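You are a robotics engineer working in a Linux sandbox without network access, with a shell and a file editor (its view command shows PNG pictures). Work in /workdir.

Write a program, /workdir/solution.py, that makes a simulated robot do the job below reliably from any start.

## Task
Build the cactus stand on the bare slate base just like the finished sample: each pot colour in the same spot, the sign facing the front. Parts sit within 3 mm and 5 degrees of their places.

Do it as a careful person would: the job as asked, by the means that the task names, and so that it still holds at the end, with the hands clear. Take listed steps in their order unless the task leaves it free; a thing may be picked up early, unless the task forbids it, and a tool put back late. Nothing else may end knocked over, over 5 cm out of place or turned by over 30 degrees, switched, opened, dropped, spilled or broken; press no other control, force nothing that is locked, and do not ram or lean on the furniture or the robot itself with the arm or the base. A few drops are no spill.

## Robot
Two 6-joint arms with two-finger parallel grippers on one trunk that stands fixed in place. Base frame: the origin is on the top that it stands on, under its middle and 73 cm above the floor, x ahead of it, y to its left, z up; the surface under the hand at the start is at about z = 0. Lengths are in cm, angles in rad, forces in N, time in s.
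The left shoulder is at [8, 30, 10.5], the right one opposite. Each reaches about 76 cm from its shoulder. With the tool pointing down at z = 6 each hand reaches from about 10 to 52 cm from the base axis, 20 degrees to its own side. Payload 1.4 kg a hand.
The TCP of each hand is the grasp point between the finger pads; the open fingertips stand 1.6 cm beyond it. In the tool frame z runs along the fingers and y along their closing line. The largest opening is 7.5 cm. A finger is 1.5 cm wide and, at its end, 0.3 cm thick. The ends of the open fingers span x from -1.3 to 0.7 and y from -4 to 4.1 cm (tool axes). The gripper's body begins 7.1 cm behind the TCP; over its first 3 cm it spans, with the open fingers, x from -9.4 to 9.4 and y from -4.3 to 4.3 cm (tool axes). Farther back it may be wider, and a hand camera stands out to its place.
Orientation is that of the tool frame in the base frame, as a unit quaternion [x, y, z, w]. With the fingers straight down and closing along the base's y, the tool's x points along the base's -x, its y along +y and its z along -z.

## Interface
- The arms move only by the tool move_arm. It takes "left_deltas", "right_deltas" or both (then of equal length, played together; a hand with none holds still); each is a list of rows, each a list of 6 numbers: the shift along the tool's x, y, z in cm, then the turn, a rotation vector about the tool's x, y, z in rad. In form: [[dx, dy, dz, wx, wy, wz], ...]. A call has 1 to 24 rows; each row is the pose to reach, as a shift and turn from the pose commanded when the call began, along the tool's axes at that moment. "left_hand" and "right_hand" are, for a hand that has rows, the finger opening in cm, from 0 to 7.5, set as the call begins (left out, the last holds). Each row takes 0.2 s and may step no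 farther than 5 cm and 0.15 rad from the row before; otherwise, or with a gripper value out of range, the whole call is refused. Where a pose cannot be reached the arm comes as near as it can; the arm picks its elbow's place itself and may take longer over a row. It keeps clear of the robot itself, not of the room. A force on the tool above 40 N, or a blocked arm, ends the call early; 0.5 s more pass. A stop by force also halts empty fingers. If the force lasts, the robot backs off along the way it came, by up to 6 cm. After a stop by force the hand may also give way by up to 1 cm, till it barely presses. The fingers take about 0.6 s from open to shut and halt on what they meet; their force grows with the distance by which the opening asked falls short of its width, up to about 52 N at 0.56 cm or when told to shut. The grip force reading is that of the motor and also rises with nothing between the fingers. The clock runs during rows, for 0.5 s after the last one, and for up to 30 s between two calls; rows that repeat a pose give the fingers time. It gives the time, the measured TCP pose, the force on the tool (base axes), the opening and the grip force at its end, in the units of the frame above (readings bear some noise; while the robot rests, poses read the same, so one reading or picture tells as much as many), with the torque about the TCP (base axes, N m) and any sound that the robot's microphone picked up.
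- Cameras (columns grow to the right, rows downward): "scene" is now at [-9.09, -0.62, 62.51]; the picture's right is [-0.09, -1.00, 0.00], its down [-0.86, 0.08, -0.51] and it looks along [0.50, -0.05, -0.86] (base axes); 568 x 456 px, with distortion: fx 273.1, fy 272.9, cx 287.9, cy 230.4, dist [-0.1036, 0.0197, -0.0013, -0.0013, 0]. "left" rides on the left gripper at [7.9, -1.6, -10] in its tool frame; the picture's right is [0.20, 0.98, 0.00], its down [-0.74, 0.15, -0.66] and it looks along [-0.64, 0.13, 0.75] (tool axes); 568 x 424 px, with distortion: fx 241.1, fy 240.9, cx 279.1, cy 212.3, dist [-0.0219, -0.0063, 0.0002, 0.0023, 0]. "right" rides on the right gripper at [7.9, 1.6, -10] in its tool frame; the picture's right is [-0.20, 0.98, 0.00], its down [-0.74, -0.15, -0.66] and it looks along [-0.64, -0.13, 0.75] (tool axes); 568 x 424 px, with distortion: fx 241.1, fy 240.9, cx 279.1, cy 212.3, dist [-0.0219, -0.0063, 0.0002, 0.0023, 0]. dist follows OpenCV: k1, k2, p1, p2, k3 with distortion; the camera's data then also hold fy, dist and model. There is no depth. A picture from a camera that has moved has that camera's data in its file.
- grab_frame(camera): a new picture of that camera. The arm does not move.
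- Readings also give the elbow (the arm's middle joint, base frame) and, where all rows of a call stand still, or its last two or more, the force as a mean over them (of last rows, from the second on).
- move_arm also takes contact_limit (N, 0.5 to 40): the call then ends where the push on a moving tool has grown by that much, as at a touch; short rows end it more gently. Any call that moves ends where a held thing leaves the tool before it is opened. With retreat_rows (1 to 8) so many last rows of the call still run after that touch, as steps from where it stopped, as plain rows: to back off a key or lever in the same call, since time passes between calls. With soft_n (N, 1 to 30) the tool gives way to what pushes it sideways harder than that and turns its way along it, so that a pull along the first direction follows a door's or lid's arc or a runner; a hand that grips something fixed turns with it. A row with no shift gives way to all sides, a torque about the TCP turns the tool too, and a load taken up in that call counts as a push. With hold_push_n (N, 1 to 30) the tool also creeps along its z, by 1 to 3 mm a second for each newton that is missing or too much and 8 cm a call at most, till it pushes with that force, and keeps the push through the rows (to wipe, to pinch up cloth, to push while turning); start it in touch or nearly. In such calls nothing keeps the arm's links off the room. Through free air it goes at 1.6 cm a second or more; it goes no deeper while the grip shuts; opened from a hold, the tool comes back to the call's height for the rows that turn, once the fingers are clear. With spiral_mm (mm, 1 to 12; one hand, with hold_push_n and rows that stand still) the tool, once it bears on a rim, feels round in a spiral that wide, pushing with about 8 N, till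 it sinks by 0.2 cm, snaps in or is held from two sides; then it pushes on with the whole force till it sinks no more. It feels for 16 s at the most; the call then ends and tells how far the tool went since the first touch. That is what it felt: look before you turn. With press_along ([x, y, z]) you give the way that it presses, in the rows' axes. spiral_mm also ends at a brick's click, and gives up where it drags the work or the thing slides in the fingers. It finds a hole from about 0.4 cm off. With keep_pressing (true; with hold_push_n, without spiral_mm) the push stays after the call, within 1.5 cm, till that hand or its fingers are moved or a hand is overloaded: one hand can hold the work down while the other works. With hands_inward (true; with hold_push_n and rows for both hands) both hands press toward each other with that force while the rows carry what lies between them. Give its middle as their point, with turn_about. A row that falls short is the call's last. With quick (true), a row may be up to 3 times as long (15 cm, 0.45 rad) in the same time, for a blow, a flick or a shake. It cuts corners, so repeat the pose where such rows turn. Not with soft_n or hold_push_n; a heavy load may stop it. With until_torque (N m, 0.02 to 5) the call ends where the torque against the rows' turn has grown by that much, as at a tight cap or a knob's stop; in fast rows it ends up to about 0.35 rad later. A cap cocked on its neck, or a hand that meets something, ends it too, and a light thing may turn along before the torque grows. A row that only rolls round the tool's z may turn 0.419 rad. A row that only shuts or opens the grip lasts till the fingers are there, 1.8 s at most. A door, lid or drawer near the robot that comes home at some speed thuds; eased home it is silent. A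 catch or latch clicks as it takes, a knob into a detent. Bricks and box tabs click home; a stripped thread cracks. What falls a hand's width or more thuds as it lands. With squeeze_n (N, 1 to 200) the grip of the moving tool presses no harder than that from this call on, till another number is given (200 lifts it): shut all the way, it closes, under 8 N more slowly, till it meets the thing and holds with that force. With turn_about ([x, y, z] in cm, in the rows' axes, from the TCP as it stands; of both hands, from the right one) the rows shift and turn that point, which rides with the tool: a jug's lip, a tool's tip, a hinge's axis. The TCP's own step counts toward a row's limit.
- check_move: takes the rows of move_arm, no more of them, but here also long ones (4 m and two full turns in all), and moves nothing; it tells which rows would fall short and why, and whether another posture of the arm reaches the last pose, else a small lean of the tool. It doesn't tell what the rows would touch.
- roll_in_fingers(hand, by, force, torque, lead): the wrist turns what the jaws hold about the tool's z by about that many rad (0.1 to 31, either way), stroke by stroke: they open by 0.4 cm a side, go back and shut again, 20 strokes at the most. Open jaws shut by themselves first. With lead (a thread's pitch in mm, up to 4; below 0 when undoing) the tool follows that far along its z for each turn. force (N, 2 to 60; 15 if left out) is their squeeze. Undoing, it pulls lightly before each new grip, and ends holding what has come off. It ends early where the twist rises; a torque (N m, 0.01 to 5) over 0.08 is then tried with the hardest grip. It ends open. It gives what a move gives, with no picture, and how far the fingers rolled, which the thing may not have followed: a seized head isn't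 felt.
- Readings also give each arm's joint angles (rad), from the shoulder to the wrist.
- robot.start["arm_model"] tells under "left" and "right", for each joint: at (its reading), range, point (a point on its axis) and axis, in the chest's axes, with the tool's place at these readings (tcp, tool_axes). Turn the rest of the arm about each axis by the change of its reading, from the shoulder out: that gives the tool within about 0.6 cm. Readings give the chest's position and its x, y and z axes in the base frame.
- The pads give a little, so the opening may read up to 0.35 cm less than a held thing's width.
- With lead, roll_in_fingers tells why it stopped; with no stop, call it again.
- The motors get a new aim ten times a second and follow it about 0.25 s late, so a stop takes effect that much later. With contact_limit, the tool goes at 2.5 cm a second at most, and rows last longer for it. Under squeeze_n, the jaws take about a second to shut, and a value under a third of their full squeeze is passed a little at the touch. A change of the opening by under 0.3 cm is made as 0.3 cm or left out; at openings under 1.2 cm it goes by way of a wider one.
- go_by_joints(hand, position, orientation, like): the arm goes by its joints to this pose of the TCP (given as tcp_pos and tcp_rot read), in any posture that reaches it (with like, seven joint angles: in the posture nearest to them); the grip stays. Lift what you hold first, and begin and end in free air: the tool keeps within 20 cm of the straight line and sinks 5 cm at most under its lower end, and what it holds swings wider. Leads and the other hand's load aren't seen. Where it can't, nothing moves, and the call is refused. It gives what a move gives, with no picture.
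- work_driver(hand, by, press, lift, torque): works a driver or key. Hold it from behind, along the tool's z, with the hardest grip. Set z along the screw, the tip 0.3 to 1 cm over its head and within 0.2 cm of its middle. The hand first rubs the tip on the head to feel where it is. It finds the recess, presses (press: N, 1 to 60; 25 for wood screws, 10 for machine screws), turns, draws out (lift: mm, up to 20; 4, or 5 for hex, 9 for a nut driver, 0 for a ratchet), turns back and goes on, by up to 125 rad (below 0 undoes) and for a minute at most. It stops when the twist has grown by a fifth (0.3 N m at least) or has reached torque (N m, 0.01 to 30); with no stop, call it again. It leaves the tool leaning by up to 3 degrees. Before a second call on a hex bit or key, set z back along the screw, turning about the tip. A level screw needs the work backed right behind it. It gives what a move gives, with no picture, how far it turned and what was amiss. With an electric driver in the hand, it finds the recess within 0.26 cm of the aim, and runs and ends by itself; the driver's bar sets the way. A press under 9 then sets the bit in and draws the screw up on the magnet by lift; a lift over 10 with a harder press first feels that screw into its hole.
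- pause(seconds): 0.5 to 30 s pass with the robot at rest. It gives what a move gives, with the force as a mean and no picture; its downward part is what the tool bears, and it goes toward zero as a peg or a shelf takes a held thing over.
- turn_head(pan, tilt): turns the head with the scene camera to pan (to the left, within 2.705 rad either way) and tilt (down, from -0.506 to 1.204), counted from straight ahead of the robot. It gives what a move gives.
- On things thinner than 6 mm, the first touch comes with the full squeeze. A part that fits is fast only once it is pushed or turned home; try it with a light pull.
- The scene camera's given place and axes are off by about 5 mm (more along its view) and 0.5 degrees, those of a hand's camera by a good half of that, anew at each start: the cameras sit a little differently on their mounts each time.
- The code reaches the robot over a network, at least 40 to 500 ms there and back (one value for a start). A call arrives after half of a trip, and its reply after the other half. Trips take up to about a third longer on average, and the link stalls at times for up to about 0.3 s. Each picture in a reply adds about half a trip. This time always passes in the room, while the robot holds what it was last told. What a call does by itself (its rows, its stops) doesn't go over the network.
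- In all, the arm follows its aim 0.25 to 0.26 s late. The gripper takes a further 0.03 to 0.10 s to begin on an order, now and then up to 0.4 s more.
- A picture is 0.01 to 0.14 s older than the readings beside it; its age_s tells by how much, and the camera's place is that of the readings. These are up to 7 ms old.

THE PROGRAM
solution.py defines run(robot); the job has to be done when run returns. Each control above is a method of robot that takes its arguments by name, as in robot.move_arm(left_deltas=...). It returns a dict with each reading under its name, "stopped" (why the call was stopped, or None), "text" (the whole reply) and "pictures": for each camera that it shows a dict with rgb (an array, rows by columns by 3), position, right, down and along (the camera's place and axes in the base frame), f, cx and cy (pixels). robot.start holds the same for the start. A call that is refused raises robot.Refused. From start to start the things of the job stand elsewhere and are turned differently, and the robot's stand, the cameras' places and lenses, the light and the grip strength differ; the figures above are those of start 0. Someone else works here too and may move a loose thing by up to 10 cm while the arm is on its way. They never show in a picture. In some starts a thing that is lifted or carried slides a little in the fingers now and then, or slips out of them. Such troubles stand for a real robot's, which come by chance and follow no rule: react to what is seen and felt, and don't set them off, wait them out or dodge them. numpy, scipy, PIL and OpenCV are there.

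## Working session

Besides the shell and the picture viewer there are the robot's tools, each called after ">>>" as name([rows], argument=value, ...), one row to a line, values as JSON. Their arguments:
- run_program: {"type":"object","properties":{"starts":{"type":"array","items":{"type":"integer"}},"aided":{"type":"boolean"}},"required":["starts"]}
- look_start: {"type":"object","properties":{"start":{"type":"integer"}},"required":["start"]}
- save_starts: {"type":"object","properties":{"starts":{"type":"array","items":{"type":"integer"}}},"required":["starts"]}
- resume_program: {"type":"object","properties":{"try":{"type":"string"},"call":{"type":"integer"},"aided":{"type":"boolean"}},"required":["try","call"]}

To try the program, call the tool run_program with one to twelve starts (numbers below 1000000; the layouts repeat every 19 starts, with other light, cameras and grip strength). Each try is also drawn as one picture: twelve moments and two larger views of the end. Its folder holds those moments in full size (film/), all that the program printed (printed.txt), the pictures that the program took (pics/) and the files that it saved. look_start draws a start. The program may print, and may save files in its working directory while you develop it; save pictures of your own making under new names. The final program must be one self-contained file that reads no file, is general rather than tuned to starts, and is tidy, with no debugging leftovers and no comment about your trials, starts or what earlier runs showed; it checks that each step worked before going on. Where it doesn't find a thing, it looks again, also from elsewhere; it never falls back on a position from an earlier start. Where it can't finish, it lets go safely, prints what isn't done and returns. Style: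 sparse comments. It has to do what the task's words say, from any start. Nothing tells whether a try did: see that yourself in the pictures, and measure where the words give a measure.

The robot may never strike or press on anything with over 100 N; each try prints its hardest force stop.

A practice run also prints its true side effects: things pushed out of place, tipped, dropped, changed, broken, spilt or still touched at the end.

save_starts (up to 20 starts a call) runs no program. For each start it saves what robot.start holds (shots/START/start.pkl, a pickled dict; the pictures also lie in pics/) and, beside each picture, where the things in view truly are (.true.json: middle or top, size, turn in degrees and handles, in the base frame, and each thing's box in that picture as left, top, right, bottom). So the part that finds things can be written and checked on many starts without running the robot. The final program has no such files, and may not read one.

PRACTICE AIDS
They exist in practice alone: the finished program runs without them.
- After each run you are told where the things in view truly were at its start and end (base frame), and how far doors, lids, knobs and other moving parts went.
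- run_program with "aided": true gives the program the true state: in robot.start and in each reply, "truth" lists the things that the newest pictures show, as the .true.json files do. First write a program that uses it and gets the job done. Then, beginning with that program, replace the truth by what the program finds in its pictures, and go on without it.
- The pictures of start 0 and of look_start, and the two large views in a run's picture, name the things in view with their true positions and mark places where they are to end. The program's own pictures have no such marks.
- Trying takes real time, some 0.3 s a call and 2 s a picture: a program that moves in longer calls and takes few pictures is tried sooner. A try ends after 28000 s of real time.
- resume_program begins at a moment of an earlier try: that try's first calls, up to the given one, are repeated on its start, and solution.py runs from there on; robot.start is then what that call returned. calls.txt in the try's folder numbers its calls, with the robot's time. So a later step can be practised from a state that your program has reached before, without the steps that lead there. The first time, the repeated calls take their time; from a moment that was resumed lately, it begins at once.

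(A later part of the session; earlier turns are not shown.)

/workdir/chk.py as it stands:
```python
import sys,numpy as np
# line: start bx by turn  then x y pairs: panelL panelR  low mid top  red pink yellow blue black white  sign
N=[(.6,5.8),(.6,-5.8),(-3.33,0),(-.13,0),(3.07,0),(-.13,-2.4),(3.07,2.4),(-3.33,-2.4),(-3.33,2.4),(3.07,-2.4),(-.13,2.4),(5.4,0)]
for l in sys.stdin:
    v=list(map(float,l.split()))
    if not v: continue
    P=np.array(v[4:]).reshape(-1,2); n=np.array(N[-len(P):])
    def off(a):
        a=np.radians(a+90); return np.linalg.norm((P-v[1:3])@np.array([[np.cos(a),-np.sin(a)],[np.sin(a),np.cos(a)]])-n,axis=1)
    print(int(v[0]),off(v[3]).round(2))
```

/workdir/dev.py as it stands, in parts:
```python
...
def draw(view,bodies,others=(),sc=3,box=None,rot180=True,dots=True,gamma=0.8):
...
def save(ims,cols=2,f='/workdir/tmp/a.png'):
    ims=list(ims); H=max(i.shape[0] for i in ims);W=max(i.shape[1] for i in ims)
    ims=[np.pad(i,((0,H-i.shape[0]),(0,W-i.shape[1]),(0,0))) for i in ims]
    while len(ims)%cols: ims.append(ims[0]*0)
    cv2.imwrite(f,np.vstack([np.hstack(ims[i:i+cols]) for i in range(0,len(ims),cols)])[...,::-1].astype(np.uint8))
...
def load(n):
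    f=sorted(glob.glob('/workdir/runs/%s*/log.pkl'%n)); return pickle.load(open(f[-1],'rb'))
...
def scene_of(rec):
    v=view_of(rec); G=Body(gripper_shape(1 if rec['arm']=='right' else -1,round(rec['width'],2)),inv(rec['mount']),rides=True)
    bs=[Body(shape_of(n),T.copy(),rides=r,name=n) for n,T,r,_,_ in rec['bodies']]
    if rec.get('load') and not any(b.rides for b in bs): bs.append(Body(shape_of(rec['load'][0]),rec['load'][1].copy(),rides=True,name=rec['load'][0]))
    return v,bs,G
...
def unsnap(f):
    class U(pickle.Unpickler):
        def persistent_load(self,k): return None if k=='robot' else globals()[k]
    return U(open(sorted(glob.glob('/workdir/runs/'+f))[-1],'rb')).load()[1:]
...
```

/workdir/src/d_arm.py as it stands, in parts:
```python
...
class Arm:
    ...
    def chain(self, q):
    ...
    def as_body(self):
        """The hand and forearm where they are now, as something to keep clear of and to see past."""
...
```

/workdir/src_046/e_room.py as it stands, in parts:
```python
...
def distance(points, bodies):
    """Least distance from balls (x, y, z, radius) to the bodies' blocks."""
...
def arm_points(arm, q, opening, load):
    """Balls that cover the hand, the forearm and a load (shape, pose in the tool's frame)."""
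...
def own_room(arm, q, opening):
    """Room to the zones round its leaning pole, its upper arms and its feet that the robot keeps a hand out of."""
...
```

>>> run_program(starts=[241,242,243,244,245,246,247,256])

```text
start 241: the program ran to its end; ended at 984 s after 762 calls; force stops 0; side effects: none; picture: runs/047_start241/film.png
truly, at the start (base frame, cm): bare slate base middle [30.0, -14.4, 0.8], turned -92.0 degrees; stepped side panel middle [44.8, 4.5, 7.2], turned -90.0 degrees; stepped side panel middle [44.8, -0.5, 7.2], turned -90.0 degrees; plant shelf board middle [59.2, 5.5, 0.4], turned 117.0 degrees; plant shelf board middle [10.4, 1.8, 0.4], turned -102.0 degrees; plant shelf board middle [31.1, 5.9, 0.4], turned -115.0 degrees; red-potted cactus middle [17.0, -26.0, 1.5], turned 115.0 degrees; pink-potted cactus middle [17.3, -20.5, 2.3], turned -64.0 degrees; yellow-potted cactus middle [27.1, -25.0, 1.7], turned -91.0 degrees; blue-potted cactus middle [29.6, -32.5, 1.5], turned 41.0 degrees; black-potted cactus middle [33.6, -25.1, 2.3], turned -70.0 degrees; white-potted cactus middle [31.5, -38.5, 2.0], turned -29.0 degrees; little shop sign middle [41.5, -12.5, 1.7], turned -90.0 degrees; gold finial middle [41.6, 30.5, 1.3], turned 90.0 degrees; seedling trough middle [41.3, 37.3, 1.1], turned -90.0 degrees; little potting table middle [47.3, 37.3, 2.5], turned -90.0 degrees
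truly, at the end (base frame, cm): bare slate base middle [30.1, -14.4, 0.8], turned -92.0 degrees; stepped side panel middle [30.9, -8.6, 7.5], turned -92.0 degrees; stepped side panel middle [30.4, -20.2, 7.5], turned -93.0 degrees; plant shelf board middle [26.7, -14.3, 4.0], turned 87.0 degrees; plant shelf board middle [29.9, -14.4, 6.4], turned -93.0 degrees; plant shelf board middle [33.1, -14.5, 8.8], turned -93.0 degrees; red-potted cactus middle [29.7, -16.8, 7.8], turned 6.0 degrees; pink-potted cactus middle [33.1, -12.1, 11.0], turned -64.0 degrees; yellow-potted cactus middle [26.5, -16.6, 5.6], turned -93.0 degrees; blue-potted cactus middle [26.7, -11.9, 5.4], turned 48.0 degrees; black-potted cactus middle [32.9, -16.9, 11.0], turned -140.0 degrees; white-potted cactus middle [30.0, -12.0, 8.3], turned -11.0 degrees; little shop sign middle [35.5, -14.6, 13.6], turned -93.0 degrees; green cactus kit middle [24.3, -48.0, 0.9], turned -88.0 degrees; orange crate kit middle [32.3, -48.0, 0.9], turned -88.0 degrees; brick plinth middle [29.5, 37.0, 1.0], turned -90.0 degrees
truly, parts that move: brown mailer left inner wall turns from 90 (shut) to 0 (open) degrees: 0 at the start, 0 to 0 on the way, 0 at the end; brown mailer left lid wing turns from 90 (shut) to 0 (open) degrees: 0 at the start, 0 to 0 on the way, 0 at the end
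The stand is built.
wall 1787 cpu 166 {'go_by_joints': (2, 2), 'check_move': (168, 202), 'move_arm': (368, 979), 'turn_head': (3, 3), 'grab_frame': (203, 374), 'pause': (18, 27)}

start 242: the program ran to its end; ended at 1064 s after 793 calls; force stops 0; side effects: none; picture: runs/047_start242/film.png
truly, at the start (base frame, cm): bare slate base middle [27.3, -10.6, 0.8], turned -101.0 degrees; stepped side panel middle [44.8, 9.5, 7.2], turned -90.0 degrees; stepped side panel middle [44.8, 4.5, 7.2], turned -90.0 degrees; plant shelf board middle [23.7, 7.4, 0.4], turned -93.0 degrees; plant shelf board middle [33.1, 10.6, 0.4], turned -116.0 degrees; plant shelf board middle [11.1, 0.3, 0.4], turned -105.0 degrees; red-potted cactus middle [20.1, -23.0, 1.5], turned 109.0 degrees; pink-potted cactus middle [14.1, -28.3, 2.3], turned -59.0 degrees; yellow-potted cactus middle [27.8, -22.4, 1.7], turned -80.0 degrees; blue-potted cactus middle [38.6, -25.0, 1.5], turned -38.0 degrees; black-potted cactus middle [39.8, -19.6, 2.3], turned -81.0 degrees; white-potted cactus middle [40.3, -30.1, 2.0], turned -158.0 degrees; little shop sign middle [41.5, -7.5, 1.7], turned -90.0 degrees; white eaves frame middle [42.3, 25.5, 0.4], turned -90.0 degrees; gold finial middle [41.6, 35.5, 1.3], turned 90.0 degrees; glazed roof middle [27.3, 26.0, 3.2], turned -90.0 degrees
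truly, at the end (base frame, cm): bare slate base middle [27.3, -10.6, 0.8], turned -101.0 degrees; stepped side panel middle [29.0, -5.0, 7.5], turned -101.0 degrees; stepped side panel middle [26.8, -16.4, 7.5], turned -101.0 degrees; plant shelf board middle [30.3, -11.2, 8.8], turned -101.0 degrees; plant shelf board middle [24.0, -10.0, 4.0], turned -101.0 degrees; plant shelf board middle [27.2, -10.6, 6.4], turned -101.0 degrees; red-potted cactus middle [26.8, -13.0, 7.8], turned 111.0 degrees; pink-potted cactus middle [30.8, -8.9, 11.0], turned -1.0 degrees; yellow-potted cactus middle [23.6, -12.4, 5.6], turned -91.0 degrees; blue-potted cactus middle [24.5, -7.7, 5.4], turned -46.0 degrees; black-potted cactus middle [29.9, -13.6, 11.0], turned -110.0 degrees; white-potted cactus middle [27.7, -8.3, 8.3], turned -169.0 degrees; little shop sign middle [32.6, -11.6, 13.6], turned -101.0 degrees; green cactus kit middle [24.3, -43.0, 0.9], turned -88.0 degrees; orange crate kit middle [32.3, -43.0, 0.9], turned -88.0 degrees; brown mailer left lid wing middle [28.3, -60.5, 0.2], turned to 0.0 degrees (shut 90.0, open 0.0)
truly, parts that move: brown mailer left lid wing turns from 90 (shut) to 0 (open) degrees: 0 at the start, 0 to 0 on the way, 0 at the end; brown mailer left inner wall turns from 90 (shut) to 0 (open) degrees: 0 at the start, 0 to 0 on the way, 0 at the end
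low left pot: the pot 7 isn't where it was
The stand is built.
wall 1954 cpu 235 {'go_by_joints': (2, 2), 'check_move': (180, 231), 'move_arm': (386, 1010), 'turn_head': (4, 4), 'grab_frame': (212, 421), 'pause': (9, 15)}

start 243: the program ran to its end; ended at 898 s after 711 calls; force stops 0; side effects: none; picture: runs/047_start243/film.png
truly, at the start (base frame, cm): bare slate base middle [31.7, -9.1, 0.8], turned -89.0 degrees; stepped side panel middle [44.8, 9.5, 7.2], turned -90.0 degrees; stepped side panel middle [44.8, 4.5, 7.2], turned -90.0 degrees; plant shelf board middle [21.9, 11.8, 0.4], turned 106.0 degrees; plant shelf board middle [12.6, -12.1, 0.4], turned 159.0 degrees; plant shelf board middle [31.5, 7.2, 0.4], turned -85.0 degrees; red-potted cactus middle [19.1, -23.7, 1.5], turned 19.0 degrees; pink-potted cactus middle [12.3, -19.7, 2.3], turned -104.0 degrees; yellow-potted cactus middle [28.4, -20.5, 1.7], turned -92.0 degrees; blue-potted cactus middle [27.3, -28.2, 1.5], turned -44.0 degrees; black-potted cactus middle [34.0, -20.6, 2.3], turned -73.0 degrees; white-potted cactus middle [41.1, -22.2, 2.0], turned -162.0 degrees; little shop sign middle [41.5, -7.5, 1.7], turned -90.0 degrees; white eaves frame middle [42.3, 25.5, 0.4], turned -90.0 degrees; gold finial middle [41.6, 35.5, 1.3], turned 90.0 degrees; finished sample stand middle [49.8, -35.4, 7.5], turned -97.0 degrees
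truly, at the end (base frame, cm): bare slate base middle [31.7, -9.1, 0.8], turned -89.0 degrees; stepped side panel middle [32.2, -3.3, 7.5], turned -89.0 degrees; stepped side panel middle [32.3, -14.9, 7.5], turned -89.0 degrees; plant shelf board middle [31.5, -9.1, 6.4], turned 91.0 degrees; plant shelf board middle [34.7, -9.1, 8.8], turned 91.0 degrees; plant shelf board middle [28.3, -9.2, 4.0], turned -89.0 degrees; red-potted cactus middle [31.5, -11.6, 7.8], turned 65.0 degrees; pink-potted cactus middle [34.7, -6.7, 11.0], turned -158.0 degrees; yellow-potted cactus middle [28.3, -11.6, 5.6], turned -114.0 degrees; blue-potted cactus middle [28.3, -6.8, 5.4], turned -31.0 degrees; black-potted cactus middle [34.7, -11.5, 11.0], turned -130.0 degrees; white-potted cactus middle [31.5, -6.8, 8.3], turned -173.0 degrees; little shop sign middle [37.0, -9.1, 13.6], turned -89.0 degrees; green cactus kit middle [24.3, -43.0, 0.9], turned -88.0 degrees; orange crate kit middle [32.3, -43.0, 0.9], turned -88.0 degrees; brick plinth middle [29.5, 42.0, 1.0], turned -90.0 degrees
truly, parts that move: brown mailer left lid wing turns from 90 (shut) to 0 (open) degrees: 0 at the start, 0 to 0 on the way, 0 at the end
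The stand is built.
wall 1701 cpu 214 {'go_by_joints': (2, 2), 'check_move': (158, 185), 'move_arm': (331, 887), 'turn_head': (3, 3), 'grab_frame': (200, 354), 'pause': (17, 22)}

start 244: the program ran to its end; ended at 936 s after 704 calls; force stops 0; side effects: none; picture: runs/047_start244/film.png
truly, at the start (base frame, cm): bare slate base middle [29.0, -16.0, 0.8], turned -99.0 degrees; stepped side panel middle [44.8, 4.5, 7.2], turned -90.0 degrees; stepped side panel middle [44.8, -0.5, 7.2], turned -90.0 degrees; plant shelf board middle [12.5, 2.6, 0.4], turned -66.0 degrees; plant shelf board middle [23.2, 4.3, 0.4], turned -98.0 degrees; plant shelf board middle [36.1, 4.4, 0.4], turned -90.0 degrees; red-potted cactus middle [13.4, -16.8, 1.5], turned -145.0 degrees; yellow-potted cactus middle [17.3, -23.2, 1.7], turned -51.0 degrees; blue-potted cactus middle [27.5, -33.9, 1.5], turned -74.0 degrees; black-potted cactus middle [33.3, -29.1, 2.3], turned -49.0 degrees; white-potted cactus middle [33.4, -33.6, 2.0], turned 132.0 degrees; little shop sign middle [41.5, -12.5, 1.7], turned -90.0 degrees; gold finial middle [41.6, 30.5, 1.3], turned 90.0 degrees; seedling trough middle [41.3, 37.3, 1.1], turned -90.0 degrees; little potting table middle [47.3, 37.3, 2.5], turned -90.0 degrees; white eaves frame middle [42.3, 20.5, 0.4], turned -90.0 degrees
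truly, at the end (base frame, cm): bare slate base middle [29.0, -16.0, 0.8], turned -99.0 degrees; stepped side panel middle [30.6, -10.3, 7.5], turned -99.0 degrees; stepped side panel middle [28.7, -21.8, 7.5], turned -99.0 degrees; plant shelf board middle [32.0, -16.5, 8.8], turned -100.0 degrees; plant shelf board middle [28.9, -16.0, 6.4], turned -100.0 degrees; plant shelf board middle [25.7, -15.4, 4.0], turned -100.0 degrees; red-potted cactus middle [28.4, -18.3, 7.8], turned 179.0 degrees; pink-potted cactus middle [32.4, -14.1, 11.0], turned -48.0 degrees; yellow-potted cactus middle [25.3, -17.8, 5.6], turned -10.0 degrees; blue-potted cactus middle [26.1, -13.1, 5.4], turned -54.0 degrees; black-potted cactus middle [31.6, -18.8, 11.0], turned -62.0 degrees; white-potted cactus middle [29.2, -13.6, 8.3], turned 157.0 degrees; little shop sign middle [34.3, -16.8, 13.6], turned -100.0 degrees; green cactus kit middle [24.3, -48.0, 0.9], turned -88.0 degrees; orange crate kit middle [32.3, -48.0, 0.9], turned -88.0 degrees; brick plinth middle [29.5, 37.0, 1.0], turned -90.0 degrees
truly, parts that move: brown mailer left back ear turns from 90 (shut) to 0 (open) degrees: 0 at the start, 0 to 0 on the way, 0 at the end; brown mailer left lid wing turns from 90 (shut) to 0 (open) degrees: 0 at the start, 0 to 0 on the way, 0 at the end; brown mailer left inner wall turns from 90 (shut) to 0 (open) degrees: 0 at the start, 0 to 0 on the way, 0 at the end
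middle left pot: the pot 5 isn't where it was
The stand is built.
wall 1698 cpu 156 {'go_by_joints': (2, 2), 'check_move': (164, 200), 'move_arm': (329, 907), 'turn_head': (4, 4), 'grab_frame': (194, 376), 'pause': (11, 19)}

start 245: the program ran to its end; ended at 1096 s after 812 calls; force stops 0; side effects: none; picture: runs/047_start245/film.png
truly, at the start (base frame, cm): bare slate base middle [27.8, -20.9, 0.8], turned -94.0 degrees; stepped side panel middle [44.8, -0.5, 7.2], turned -90.0 degrees; stepped side panel middle [44.8, -5.5, 7.2], turned -90.0 degrees; plant shelf board middle [9.9, 0.0, 0.4], turned 109.0 degrees; plant shelf board middle [26.8, 0.5, 0.4], turned -114.0 degrees; plant shelf board middle [34.4, -1.9, 0.4], turned -87.0 degrees; red-potted cactus middle [15.7, -25.6, 1.5], turned -109.0 degrees; yellow-potted cactus middle [26.9, -33.9, 1.7], turned -88.0 degrees; blue-potted cactus middle [33.2, -38.6, 1.5], turned 2.0 degrees; black-potted cactus middle [33.7, -32.9, 2.3], turned -49.0 degrees; white-potted cactus middle [30.3, -43.3, 2.0], turned -33.0 degrees; little shop sign middle [41.5, -17.5, 1.7], turned -90.0 degrees; seedling trough middle [41.3, 32.3, 1.1], turned -90.0 degrees; little potting table middle [47.3, 32.3, 2.5], turned -90.0 degrees; gold finial middle [41.6, 25.5, 1.3], turned 90.0 degrees; finished sample stand middle [46.8, -34.1, 7.5], turned -82.0 degrees
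truly, at the end (base frame, cm): bare slate base middle [27.8, -20.9, 0.8], turned -94.0 degrees; stepped side panel middle [28.7, -15.1, 7.5], turned -94.0 degrees; stepped side panel middle [28.0, -26.7, 7.5], turned -94.0 degrees; plant shelf board middle [24.4, -20.7, 4.0], turned 86.0 degrees; plant shelf board middle [30.8, -21.1, 8.8], turned -94.0 degrees; plant shelf board middle [27.6, -20.9, 6.4], turned -94.0 degrees; red-potted cactus middle [27.4, -23.3, 7.8], turned -78.0 degrees; pink-potted cactus middle [30.9, -18.7, 11.0], turned 76.0 degrees; yellow-potted cactus middle [24.2, -23.1, 5.6], turned -59.0 degrees; blue-potted cactus middle [24.5, -18.3, 5.4], turned 17.0 degrees; black-potted cactus middle [30.6, -23.5, 11.0], turned -63.0 degrees; white-potted cactus middle [27.7, -18.5, 8.3], turned -6.0 degrees; little shop sign middle [33.1, -21.2, 13.6], turned -93.0 degrees; green cactus kit middle [24.3, -53.0, 0.9], turned -88.0 degrees; orange crate kit middle [32.3, -53.0, 0.9], turned -88.0 degrees; teal-tubbed agave middle [41.3, 40.5, 2.3], turned -90.0 degrees
truly, parts that move: brown mailer left inner wall turns from 90 (shut) to 0 (open) degrees: 0 at the start, 0 to 0 on the way, 0 at the end; brown mailer left back ear turns from 90 (shut) to 0 (open) degrees: 0 at the start, 0 to 0 on the way, 0 at the end; brown mailer left lid wing turns from 90 (shut) to 0 (open) degrees: 0 at the start, 0 to 0 on the way, 0 at the end
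Trying again: not all pots can be found
The stand is built.
wall 2085 cpu 324 {'go_by_joints': (2, 2), 'check_move': (182, 263), 'move_arm': (366, 988), 'turn_head': (17, 34), 'grab_frame': (229, 413), 'pause': (16, 24)}

start 246: the program ran to its end; ended at 887 s after 727 calls; force stops 0; side effects: none; picture: runs/047_start246/film.png
truly, at the start (base frame, cm): bare slate base middle [30.3, -8.9, 0.8], turned -88.0 degrees; stepped side panel middle [44.8, 9.5, 7.2], turned -90.0 degrees; stepped side panel middle [44.8, 4.5, 7.2], turned -90.0 degrees; plant shelf board middle [20.3, 12.1, 0.4], turned 40.0 degrees; plant shelf board middle [12.5, -2.0, 0.4], turned -123.0 degrees; plant shelf board middle [32.5, 8.1, 0.4], turned -98.0 degrees; red-potted cactus middle [22.9, -27.6, 1.5], turned -56.0 degrees; pink-potted cactus middle [13.8, -19.9, 2.3], turned -94.0 degrees; yellow-potted cactus middle [23.3, -23.0, 1.7], turned -146.0 degrees; blue-potted cactus middle [22.8, -31.9, 1.5], turned -94.0 degrees; black-potted cactus middle [20.4, -16.9, 2.3], turned 47.0 degrees; white-potted cactus middle [33.5, -29.7, 2.0], turned -49.0 degrees; little shop sign middle [41.5, -7.5, 1.7], turned -90.0 degrees; white eaves frame middle [42.3, 25.5, 0.4], turned -90.0 degrees; finished sample stand middle [46.1, -25.6, 7.5], turned -83.0 degrees; gold finial middle [41.6, 35.5, 1.3], turned 90.0 degrees
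truly, at the end (base frame, cm): bare slate base middle [30.3, -8.9, 0.8], turned -88.0 degrees; stepped side panel middle [30.7, -3.1, 7.5], turned -88.0 degrees; stepped side panel middle [31.1, -14.7, 7.5], turned -88.0 degrees; plant shelf board middle [30.1, -8.9, 6.4], turned 92.0 degrees; plant shelf board middle [33.3, -8.8, 8.8], turned -88.0 degrees; plant shelf board middle [26.9, -9.0, 4.0], turned -88.0 degrees; red-potted cactus middle [30.1, -11.3, 7.8], turned -120.0 degrees; pink-potted cactus middle [33.2, -6.4, 11.0], turned -79.0 degrees; yellow-potted cactus middle [26.9, -11.4, 5.6], turned -143.0 degrees; blue-potted cactus middle [26.8, -6.6, 5.4], turned -51.0 degrees; black-potted cactus middle [33.4, -11.1, 11.0], turned 30.0 degrees; white-potted cactus middle [30.0, -6.5, 8.3], turned -63.0 degrees; little shop sign middle [35.7, -8.7, 13.6], turned -88.0 degrees; green cactus kit middle [24.3, -43.0, 0.9], turned -88.0 degrees; brick plinth middle [29.5, 42.0, 1.0], turned -90.0 degrees; orange crate kit middle [32.3, -43.0, 0.9], turned -88.0 degrees
truly, parts that move: brown mailer left lid wing turns from 90 (shut) to 0 (open) degrees: 0 at the start, 0 to 0 on the way, 0 at the end
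middle left pot: the pot 7 isn't where it was
The stand is built.
wall 1598 cpu 168 {'go_by_joints': (2, 1), 'check_move': (164, 170), 'move_arm': (335, 839), 'turn_head': (4, 4), 'grab_frame': (206, 363), 'pause': (16, 24)}

start 247: the program ran to its end; ended at 749 s after 646 calls; force stops 0; side effects: none; picture: runs/047_start247/film.png
truly, at the start (base frame, cm): bare slate base middle [25.5, -10.6, 0.8], turned -88.0 degrees; stepped side panel middle [44.8, 9.5, 7.2], turned -90.0 degrees; stepped side panel middle [44.8, 4.5, 7.2], turned -90.0 degrees; plant shelf board middle [8.3, -7.2, 0.4], turned 98.0 degrees; plant shelf board middle [26.4, 5.5, 0.4], turned -59.0 degrees; plant shelf board middle [34.9, 7.5, 0.4], turned -84.0 degrees; red-potted cactus middle [19.4, -23.7, 1.5], turned -116.0 degrees; pink-potted cactus middle [15.0, -17.7, 2.3], turned -87.0 degrees; yellow-potted cactus middle [28.0, -26.0, 1.7], turned -133.0 degrees; blue-potted cactus middle [30.2, -30.9, 1.5], turned -61.0 degrees; black-potted cactus middle [37.3, -18.5, 2.3], turned -165.0 degrees; white-potted cactus middle [35.6, -27.3, 2.0], turned -75.0 degrees; little shop sign middle [41.5, -7.5, 1.7], turned -90.0 degrees; white eaves frame middle [42.3, 25.5, 0.4], turned -90.0 degrees; gold finial middle [41.6, 35.5, 1.3], turned 90.0 degrees; glazed roof middle [27.3, 26.0, 3.2], turned -90.0 degrees
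truly, at the end (base frame, cm): bare slate base middle [25.5, -10.6, 0.8], turned -88.0 degrees; stepped side panel middle [25.9, -4.8, 7.5], turned -88.0 degrees; stepped side panel middle [26.3, -16.4, 7.5], turned -88.0 degrees; plant shelf board middle [22.1, -10.7, 4.0], turned 92.0 degrees; plant shelf board middle [28.5, -10.5, 8.8], turned -88.0 degrees; plant shelf board middle [25.3, -10.6, 6.4], turned -88.0 degrees; red-potted cactus middle [25.3, -13.0, 7.8], turned -79.0 degrees; pink-potted cactus middle [28.4, -8.1, 11.0], turned -109.0 degrees; yellow-potted cactus middle [22.2, -13.2, 5.6], turned -131.0 degrees; blue-potted cactus middle [22.0, -8.4, 5.4], turned -57.0 degrees; black-potted cactus middle [28.5, -12.9, 11.0], turned 157.0 degrees; white-potted cactus middle [25.2, -8.2, 8.3], turned -79.0 degrees; little shop sign middle [30.9, -10.4, 13.6], turned -88.0 degrees; green cactus kit middle [24.3, -43.0, 0.9], turned -88.0 degrees; brick plinth middle [29.5, 42.0, 1.0], turned -90.0 degrees; orange crate kit middle [32.3, -43.0, 0.9], turned -88.0 degrees
truly, parts that move: brown mailer left lid wing turns from 90 (shut) to 0 (open) degrees: 0 at the start, 0 to 0 on the way, 0 at the end
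The stand is built.
wall 1389 cpu 164 {'go_by_joints': (2, 1), 'check_move': (161, 156), 'move_arm': (290, 733), 'turn_head': (3, 3), 'grab_frame': (183, 288), 'pause': (7, 11)}

start 256: the program ran to its end; ended at 874 s after 771 calls; force stops 0; side effects: none; picture: runs/047_start256/film.png
truly, at the start (base frame, cm): bare slate base middle [29.5, -7.9, 0.8], turned -81.0 degrees; stepped side panel middle [44.8, 9.5, 7.2], turned -90.0 degrees; stepped side panel middle [44.8, 4.5, 7.2], turned -90.0 degrees; plant shelf board middle [13.4, 10.2, 0.4], turned -111.0 degrees; plant shelf board middle [24.0, 11.1, 0.4], turned -63.0 degrees; plant shelf board middle [13.9, -14.9, 0.4], turned 146.0 degrees; red-potted cactus middle [20.0, -23.1, 1.5], turned 122.0 degrees; pink-potted cactus middle [19.5, -31.6, 2.3], turned -64.0 degrees; yellow-potted cactus middle [27.0, -19.3, 1.7], turned -56.0 degrees; blue-potted cactus middle [36.9, -27.8, 1.5], turned -81.0 degrees; black-potted cactus middle [35.9, -23.6, 2.3], turned -62.0 degrees; white-potted cactus middle [27.5, -34.5, 2.0], turned -29.0 degrees; little shop sign middle [41.5, -7.5, 1.7], turned -90.0 degrees; white eaves frame middle [42.3, 25.5, 0.4], turned -90.0 degrees; gold finial middle [41.6, 35.5, 1.3], turned 90.0 degrees; finished sample stand middle [49.2, -32.7, 7.5], turned -71.0 degrees
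truly, at the end (base frame, cm): bare slate base middle [29.5, -7.9, 0.8], turned -81.0 degrees; stepped side panel middle [29.3, -2.1, 7.5], turned -81.0 degrees; stepped side panel middle [31.0, -13.5, 7.5], turned -81.0 degrees; plant shelf board middle [26.2, -8.4, 4.0], turned -82.0 degrees; plant shelf board middle [32.6, -7.4, 8.8], turned -82.0 degrees; plant shelf board middle [29.4, -7.9, 6.4], turned 99.0 degrees; red-potted cactus middle [29.8, -10.2, 7.8], turned 144.0 degrees; pink-potted cactus middle [32.2, -5.1, 11.0], turned -132.0 degrees; yellow-potted cactus middle [26.6, -10.8, 5.6], turned -75.0 degrees; blue-potted cactus middle [25.9, -6.0, 5.4], turned -77.0 degrees; black-potted cactus middle [32.9, -9.8, 11.0], turned -57.0 degrees; white-potted cactus middle [29.0, -5.5, 8.3], turned 9.0 degrees; little shop sign middle [34.9, -7.1, 13.6], turned -81.0 degrees; green cactus kit middle [24.3, -43.0, 0.9], turned -88.0 degrees; orange crate kit middle [32.3, -43.0, 0.9], turned -88.0 degrees; brick plinth middle [29.5, 42.0, 1.0], turned -90.0 degrees
truly, parts that move: brown mailer left lid wing turns from 90 (shut) to 0 (open) degrees: 0 at the start, 0 to 0 on the way, 0 at the end; brown mailer left inner wall turns from 90 (shut) to 0 (open) degrees: 0 at the start, 0 to 0 on the way, 0 at the end
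right panel: the panel 12 isn't where it was
The stand is built.
wall 1628 cpu 183 {'go_by_joints': (2, 1), 'check_move': (167, 162), 'move_arm': (376, 882), 'turn_head': (4, 3), 'grab_frame': (209, 340), 'pause': (13, 20)}
```

```bash
cd /workdir; python chk.py <<'E'
241 30.1 -14.4 -92 29.7 -16.8 33.1 -12.1 26.5 -16.6 26.7 -11.9 32.9 -16.9 30.0 -12.0 35.5 -14.6
242 27.3 -10.6 -101 26.8 -13.0 30.8 -8.9 23.6 -12.4 24.5 -7.7 29.9 -13.6 27.7 -8.3 32.6 -11.6
243 31.7 -9.1 -89 31.5 -11.6 34.7 -6.7 28.3 -11.6 28.3 -6.8 34.7 -11.5 31.5 -6.8 37.0 -9.1
244 29.0 -16.0 -99 28.4 -18.3 32.4 -14.1 25.3 -17.8 26.1 -13.1 31.6 -18.8 29.2 -13.6 34.3 -16.8
245 27.8 -20.9 -94 27.4 -23.3 30.9 -18.7 24.2 -23.1 24.5 -18.3 30.6 -23.5 27.7 -18.5 33.1 -21.2
246 30.3 -8.9 -88 30.1 -11.3 33.2 -6.4 26.9 -11.4 26.8 -6.6 33.4 -11.1 30.0 -6.5 35.7 -8.7
247 25.5 -10.6 -88 25.3 -13.0 28.4 -8.1 22.2 -13.2 22.0 -8.4 28.5 -12.9 25.2 -8.2 30.9 -10.4
256 29.5 -7.9 -81 29.8 -10.2 32.2 -5.1 26.6 -10.8 25.9 -6.0 32.9 -9.8 29.0 -5.5 34.9 -7.1
E
python near.py 047 | cut -c1-220; for s in 256 242 244 246; do grep -n "isn't where" -B 5 -A 5 runs/047_start$s/log.txt | cut -c1-150; echo; done; grep -h pause runs/047_start241/log.txt | head -20
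```

```text
241 [0.19 0.15 0.21 0.16 0.18 0.05 0.01]
242 [0.11 0.08 0.08 0.09 0.07 0.11 0.03]
243 [0.15 0.06 0.12 0.05 0.12 0.1  0.14]
244 [0.11 0.01 0.06 0.02 0.08 0.05 0.06]
245 [0.1  0.13 0.12 0.15 0.1  0.14 0.12]
246 [0.15 0.08 0.16 0.09 0.11 0.09 0.01]
247 [0.15 0.08 0.1  0.12 0.15 0.09 0.01]
256 [0.11 0.07 0.02 0.08 0.01 0.05 0.08]
047_start241 cal 16/16 stand min 0.67 (0<.6) sample [0.98] surveys 1
047_start242 cal 16/16 stand min 0.67 (0<.6) sample [0.98] surveys 2 lowpart [('pot', 0.01)]
047_start243 cal 16/16 stand min 0.66 (0<.6) sample [0.96] surveys 1
047_start244 cal 16/16 stand min 0.73 (0<.6) sample [0.99] surveys 2 lowpart [('pot', 0.17)]
047_start245 cal 16/16 stand min 0.73 (0<.6) sample [0.97] surveys 16 unseen [('signr', 0.55)]
047_start246 cal 16/16 stand min 0.68 (0<.6) sample [0.98] surveys 2 lowpart [('pot', -0.03)]
047_start247 cal 16/16 stand min 0.63 (0<.6) sample [0.98] surveys 1
047_start256 cal 16/16 stand min 0.67 (0<.6) sample [0.95] surveys 2 lowpart [('panel', 0.37)]
75-69 snapshot 166 panel_-1 
76-70 plan ('panel', -1) panel 12 r cost=0.65 lean=27. turn=0. skew=0.
77-71 pause r before=[-0.34,-3.25,2.,-4.47,0.3,0.64] after=[-0.28,-2.46,2.01,-1.15,0.38,0.73]
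78-72 part panel 12 r score=0.58 d=[0.4,-1.06,0.11,-2.48,0.11,-2.71] n=248.
79-73 part panel 12 r score=0.37 d=[0.03,0.26,0.03,-0.37,0.06,0.83] n=223.
80:74 TROUBLE the panel 12 isn't where it was 
81-75 snapshot 175 trouble 
82-76 survey  things=[('rack', 44.7, 8.4, 1), ('holder', 41.4, -6.5, 0), ('sign', 41.4, -6.5, 0), ('base', 29.3, -7.1, 9), ('sample', 49.7, -31.7, 20)
83-77 part panel 12 l score=0.77 d=[-0.47,0.95,0.06,0.28,-0.77,2.2] n=255.
84-78 plan ('panel', -1) panel 12 l cost=1.52 lean=34. turn=0. skew=0.
85-79 part panel 12 l score=0.68 d=[0.05,-0.19,0.03,0.75,0.02,0.13] n=190.

357-351 placed pot 5 r ok=1. score=0.72 d=[0.01,-0.07,0.03,-0.06,-0.81,0.] n=98.
358-352 snapshot 610 pot_0_1 
359-353 plan ('pot', 0, 1) pot 7 r cost=0.05 lean=24. turn=0. skew=0.
360-354 pause r before=[-0.04,1.07,2.01,-2.76,-1.14,-0.18] after=[-0.03,1.02,2.03,-1.39,-1.19,-0.13]
361-355 part pot 7 r score=0.01 d=[-1.01,-0.91,-0.08,0.,-0.,0.] n=98.
362:356 TROUBLE the pot 7 isn't where it was 
363-357 snapshot 614 trouble 
364-358 survey  things=[('rack', 45.1, 7.7, 1), ('holder', 42.3, -6.7, 1), ('sign', 42.3, -6.7, 1), ('base', 28.3, -9.7, -10), ('sample', 53.7, -32.0,
365-359 inspect pot 12 r score=0.83 d=[-0.18,-0.05,-0.09] tint=[39.64,-4.2,2.34] planted=0.38
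366-360 plan ('pot', 0, 1) pot 12 r cost=0.19 lean=24. turn=0. skew=0.
367-361 part pot 12 r score=0.79 d=[0.15,0.14,0.11,0.,0.,0.] n=112.

267-261 stand r score=0.91 d=[0.36,0.21,0.09,0.32,-0.46,-0.] sd=[0.07,0.04,0.03] lean=[-0.13,0.12]
268-262 placed pot 6 r ok=1. score=0.94 d=[-0.04,-0.02,0.04,0.02,-1.04,0.] n=107.
269-263 snapshot 444 pot_1_1 
270-264 plan ('pot', 1, 1) pot 5 r cost=0.1 lean=24. turn=0. skew=0.
271-265 part pot 5 r score=0.17 d=[0.67,0.55,0.08,-0.,0.,0.] n=108.
272:266 TROUBLE the pot 5 isn't where it was 
273-267 snapshot 447 trouble 
274-268 survey  things=[('rack', 45.6, 2.2, 0), ('holder', 42.2, -12.5, 0), ('sign', 42.2, -12.5, 0), ('base', 30.3, -16.0, -9), ('sample', 52.7, -32.
275-269 inspect pot 12 r score=0.9 d=[-0.2,-0.1,0.11] tint=[41.42,1.04,-0.32] planted=0.39
276-270 plan ('pot', 1, 1) pot 12 r cost=0.1 lean=24. turn=0. skew=0.
277-271 part pot 12 r score=0.91 d=[0.37,0.15,0.16,-0.,-0.,-0.] n=129.

268-262 placed pot 9 r ok=1. score=0.92 d=[-0.03,0.,0.05,-0.34,-1.24,-0.] n=109.
269-263 snapshot 440 pot_1_1 
270-264 plan ('pot', 1, 1) pot 7 r cost=0.04 lean=24. turn=0. skew=0.
271-265 part pot 7 r score=0.89 d=[0.42,3.16,0.08,-0.,-0.,0.] n=130.
272-266 part pot 7 r score=-0.03 d=[0.16,0.16,0.08,-0.,0.,-0.] n=103.
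273:267 TROUBLE the pot 7 isn't where it was 
274-268 snapshot 446 trouble 
275-269 survey  things=[('rack', 45.2, 6.3, 0), ('holder', 41.7, -8.6, -1), ('sign', 41.7, -8.6, -1), ('base', 31.0, -9.5, 2), ('sample', 46.6, -26.5,
276-270 inspect pot 13 r score=0.88 d=[-0.56,0.02,0.03] tint=[41.69,-0.39,-1.11] planted=0.44
277-271 plan ('pot', 1, 1) pot 13 r cost=0.09 lean=24. turn=0. skew=0.
278-272 part pot 13 r score=0.94 d=[0.2,0.19,0.11,0.,-0.,-0.] n=129.

3 pause l before=[0.25,1.48,0.65,-2.76,1.07,-0.97] after=[0.16,1.49,0.66,-1.3,1.1,-0.81]
5 pause l before=[-0.02,1.42,0.67,-3.4,-0.44,-0.48] after=[-0.02,1.32,0.66,-2.13,-0.5,-0.37]
8 pause l before=[0.06,0.69,1.71,-2.89,-0.84,-0.75] after=[-0.1,0.65,1.55,-1.2,-0.7,-0.74]
18 pause r before=[-0.74,-1.79,2.28,-3.09,-1.26,-1.27] after=[-0.74,-1.62,2.04,-2.12,-1.25,-1.26]
24 pause r before=[0.01,-0.71,1.57,-2.87,2.06,1.49] after=[-0.04,-0.78,1.54,-2.23,1.38,0.38]
63 pause l before=[-0.12,3.24,4.38,-1.44,-0.9,-0.18] after=[-0.06,3.21,4.39,-1.42,-0.91,-0.15]
72 pause r before=[-0.45,4.06,-4.49,2.23,0.14,0.87] after=[-0.46,3.97,-4.15,2.02,0.19,0.61]
84 pause r before=[-0.26,0.86,2.71,-3.87,-1.43,0.05] after=[-0.26,0.85,2.68,-3.67,-1.47,0.05]
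111 pause l before=[0.11,-5.78,3.25,-5.13,-0.06,-1.28] after=[0.11,-3.51,2.73,-1.66,-0.03,-1.14]
113 pause l before=[-0.46,0.65,4.42,-3.73,-0.2,-0.24] after=[-0.46,0.67,4.23,-3.13,-0.15,-0.24]
120 pause l before=[-0.09,1.21,1.71,-2.78,-0.58,-0.46] after=[-0.09,1.15,1.66,-1.98,-0.44,-0.4]
203 pause r before=[-1.16,1.67,0.99,-2.81,0.04,-1.33] after=[-1.05,1.62,0.94,-2.17,-0.04,-1.22]
241 pause r before=[0.66,-1.14,1.25,-2.76,1.29,1.03] after=[0.69,-0.86,1.14,-1.85,1.29,1.01]
270 pause r before=[0.46,1.21,1.33,-2.79,-0.14,-0.14] after=[0.21,1.12,1.32,-1.67,-0.23,-0.16]
316 pause l before=[0.14,-1.35,1.45,-2.77,0.94,-0.25] after=[0.13,-1.13,0.92,-1.92,0.75,-0.24]
339 pause r before=[-0.04,-0.4,2.07,-3.02,-0.85,-1.01] after=[-0.07,-0.46,2.09,-1.92,-0.75,-0.94]
349 pause l before=[0.89,-0.68,1.45,-2.89,-1.35,-0.75] after=[0.83,-0.65,1.37,-2.37,-1.41,-0.69]
394 pause r before=[-0.61,0.55,0.69,-3.28,-0.78,-1.41] after=[-0.63,0.57,0.65,-2.07,-0.79,-1.29]
```

```bash
cd /workdir && cat > t87.py <<'E'
from dev import *
for run,snap,idx in (('046_start237','snap_158*',(67,68)),('047_start256','snap_166*',(71,72,73))):
    L=pickle.load(open('runs/%s/log.pkl'%run,'rb'))
    job,_=unsnap(run+'/'+snap)
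    a=[a for a in job.arms if a.name=='right'][0]; l=[a for a in job.arms if a.name=='left'][0]
    for i in idx:
        r=L[i]; P=arm_points(a,r['q'],r['width'],None)
        print(run,i,'force',r['force'],'torque',r['torque'],'tcp',r['tool'][:3,3],'z',r['tool'][:3,2],'y',r['tool'][:3,1],'lag',r['aim']-r['motor'])
        print('   ',sorted([(round(float(distance(P,[b])),1),n) for n,b in job.things.items()])[:4], 'other',distance(P,[l.as_body()]), 'own',own_room(a,r['q'],r['width']))
        print('   joints',a.chain(r['q'])[2].round(1).tolist())
L=pickle.load(open('runs/047_start256/log.pkl','rb')); ims=[]
for i in (72,73):
    v,bs,G=scene_of(L[i]); ims.append(draw(v,bs,[G],sc=1.5))
save(ims,2)
E
python t87.py; grep -n "def arm_points" -A 28 src/e_room.py
```

```text
046_start237 67 force [6.3 6.7 3.3] torque [0.02 0.08 0.04] tcp [41.718  5.751 12.258] z [ 0.422 -0.013 -0.907] y [-0.019  1.    -0.024] lag [-0.003 -0.032  0.019 -0.046  0.012  0.006]
    [(3.9, 'panel 12'), (5.7, 'panel 11'), (6.0, 'base'), (6.0, 'board 1')] other -7.8645367204565115 own 18.9084574084218
   joints [[6.0, -30.0, 6.4], [7.4, -28.5, 10.5], [19.8, -15.3, 29.6], [36.4, 2.3, 36.7], [40.8, 6.9, 31.2], [39.8, 4.4, 26.6]]
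046_start237 68 force [6.1 7.1 2.4] torque [-0.01  0.07  0.  ] tcp [43.249  4.785  8.024] z [ 0.438 -0.019 -0.899] y [ 0.008  1.    -0.016] lag [-0.006 -0.039  0.029 -0.031  0.002 -0.002]
    [(-0.0, 'panel 12'), (4.0, 'panel 11'), (4.7, 'sign'), (5.0, 'rack')] other -7.78226530121151 own 20.517691375836204
   joints [[6.0, -30.0, 6.4], [7.4, -28.6, 10.5], [19.7, -16.4, 30.4], [37.6, 1.4, 32.4], [42.1, 5.9, 27.0], [41.2, 3.5, 22.4]]
047_start256 71 force [5.5 7.1 3.1] torque [-0.05  0.06  0.04] tcp [42.955  5.795 12.598] z [ 0.443  0.032 -0.896] y [-0.021  0.999  0.026] lag [-0.003 -0.025  0.02  -0.012  0.004  0.007]
    [(3.9, 'panel 12'), (6.0, 'base'), (6.0, 'board 1'), (6.0, 'board 2')] other -7.167053622137471 own 19.287203573035722
   joints [[6.0, -30.0, 6.4], [7.4, -28.6, 10.5], [19.9, -15.5, 29.7], [36.7, 2.0, 36.8], [41.3, 6.7, 31.6], [40.4, 4.4, 26.9]]
047_start256 72 force [5.5 7.1 3.1] torque [-0.05  0.06  0.04] tcp [42.955  5.795 12.598] z [ 0.443  0.032 -0.896] y [-0.021  0.999  0.026] lag [-0.003 -0.025  0.02  -0.012  0.004  0.007]
    [(3.9, 'panel 12'), (6.0, 'base'), (6.0, 'board 1'), (6.0, 'board 2')] other -7.167053622137471 own 19.287203573035722
   joints [[6.0, -30.0, 6.4], [7.4, -28.6, 10.5], [19.9, -15.5, 29.7], [36.7, 2.0, 36.8], [41.3, 6.7, 31.6], [40.4, 4.4, 26.9]]
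047_start256 73 force [ 0.3 -0.7  3.2] torque [0.01 0.08 0.08] tcp [44.437  4.923  8.676] z [ 0.443 -0.028 -0.896] y [ 0.034  0.999 -0.015] lag [-0.008  0.019  0.019 -0.016  0.015  0.011]
    [(0.5, 'panel 12'), (5.2, 'panel 11'), (5.6, 'rack'), (6.0, 'base')] other -7.803671706537221 own 19.96912576045855
   joints [[6.0, -30.0, 6.4], [7.4, -28.6, 10.5], [20.7, -15.4, 29.1], [38.3, 2.2, 33.0], [42.9, 6.7, 27.5], [41.9, 4.2, 23.0]]
48:def arm_points(arm, q, opening, load):
49-    """Balls that cover the hand, the forearm and a load (shape, pose in the tool's frame)."""
50-    T, joints = arm.tool_at(q), arm.chain(q)[2]
51-    balls = hand_points(arm.side, round(opening, 1))
52-    if load is not None:
53-        balls = np.vstack([balls, np.pad(apply(load[1], load_points(load[0])), ((0, 0), (0, 1)))])
54-    links = np.vstack([np.linspace(joints[2], joints[3], 8), (joints[3] + joints[4]) / 2, joints[4]])
55-    return np.vstack([np.c_[apply(T, balls[:, :3]), balls[:, 3]], np.c_[links, np.full(len(links), 4.0)]])
56-
57-
58-def own_room(arm, q, opening):
59-    """Room to the zones round its leaning pole, its upper arms and its feet that the robot keeps a hand out of."""
60-    balls = hand_points(arm.side, round(opening, 1))
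61-    T, _, joints = arm.chain(q)
62-    P, upper = apply(T, balls[:, :3]), joints[2] - joints[1]
63-    along = np.clip((P - joints[1]) @ upper / (upper @ upper), 0, 1)
64-    foot = (np.c_[P[:, 0], np.abs(P[:, 1]), P[:, 2]] - np.abs(joints[0]) * [1, 1, 0]) @ FOOT[:, :3].T + FOOT[:, 3]
65-    return (np.min([np.hypot(P[:, 0] + 0.145 * P[:, 2], P[:, 1]) - 5.4,
66-                    np.linalg.norm(P - joints[1] - along[:, None] * upper, axis=1) - 4.85,
67-                    np.hypot(P[:, 0] - joints[0, 0] - 1.2, P[:, 1] + 1.05 * joints[0, 1]) - 5.9,
68-                    foot.max(1) - 2.0], 0) - balls[:, 3]).min()
69-
70-
71-def clearance(arm, q, bodies, opening, load=None, floor=0.0):
72-    balls = arm_points(arm, q, opening, load)
73-    return min(distance(balls, bodies), (balls[:, 2] - balls[:, 3]).min() - floor, 3 * own_room(arm, q, opening))
74-
75-
76-def resample(arm, corners, step, turn):
```

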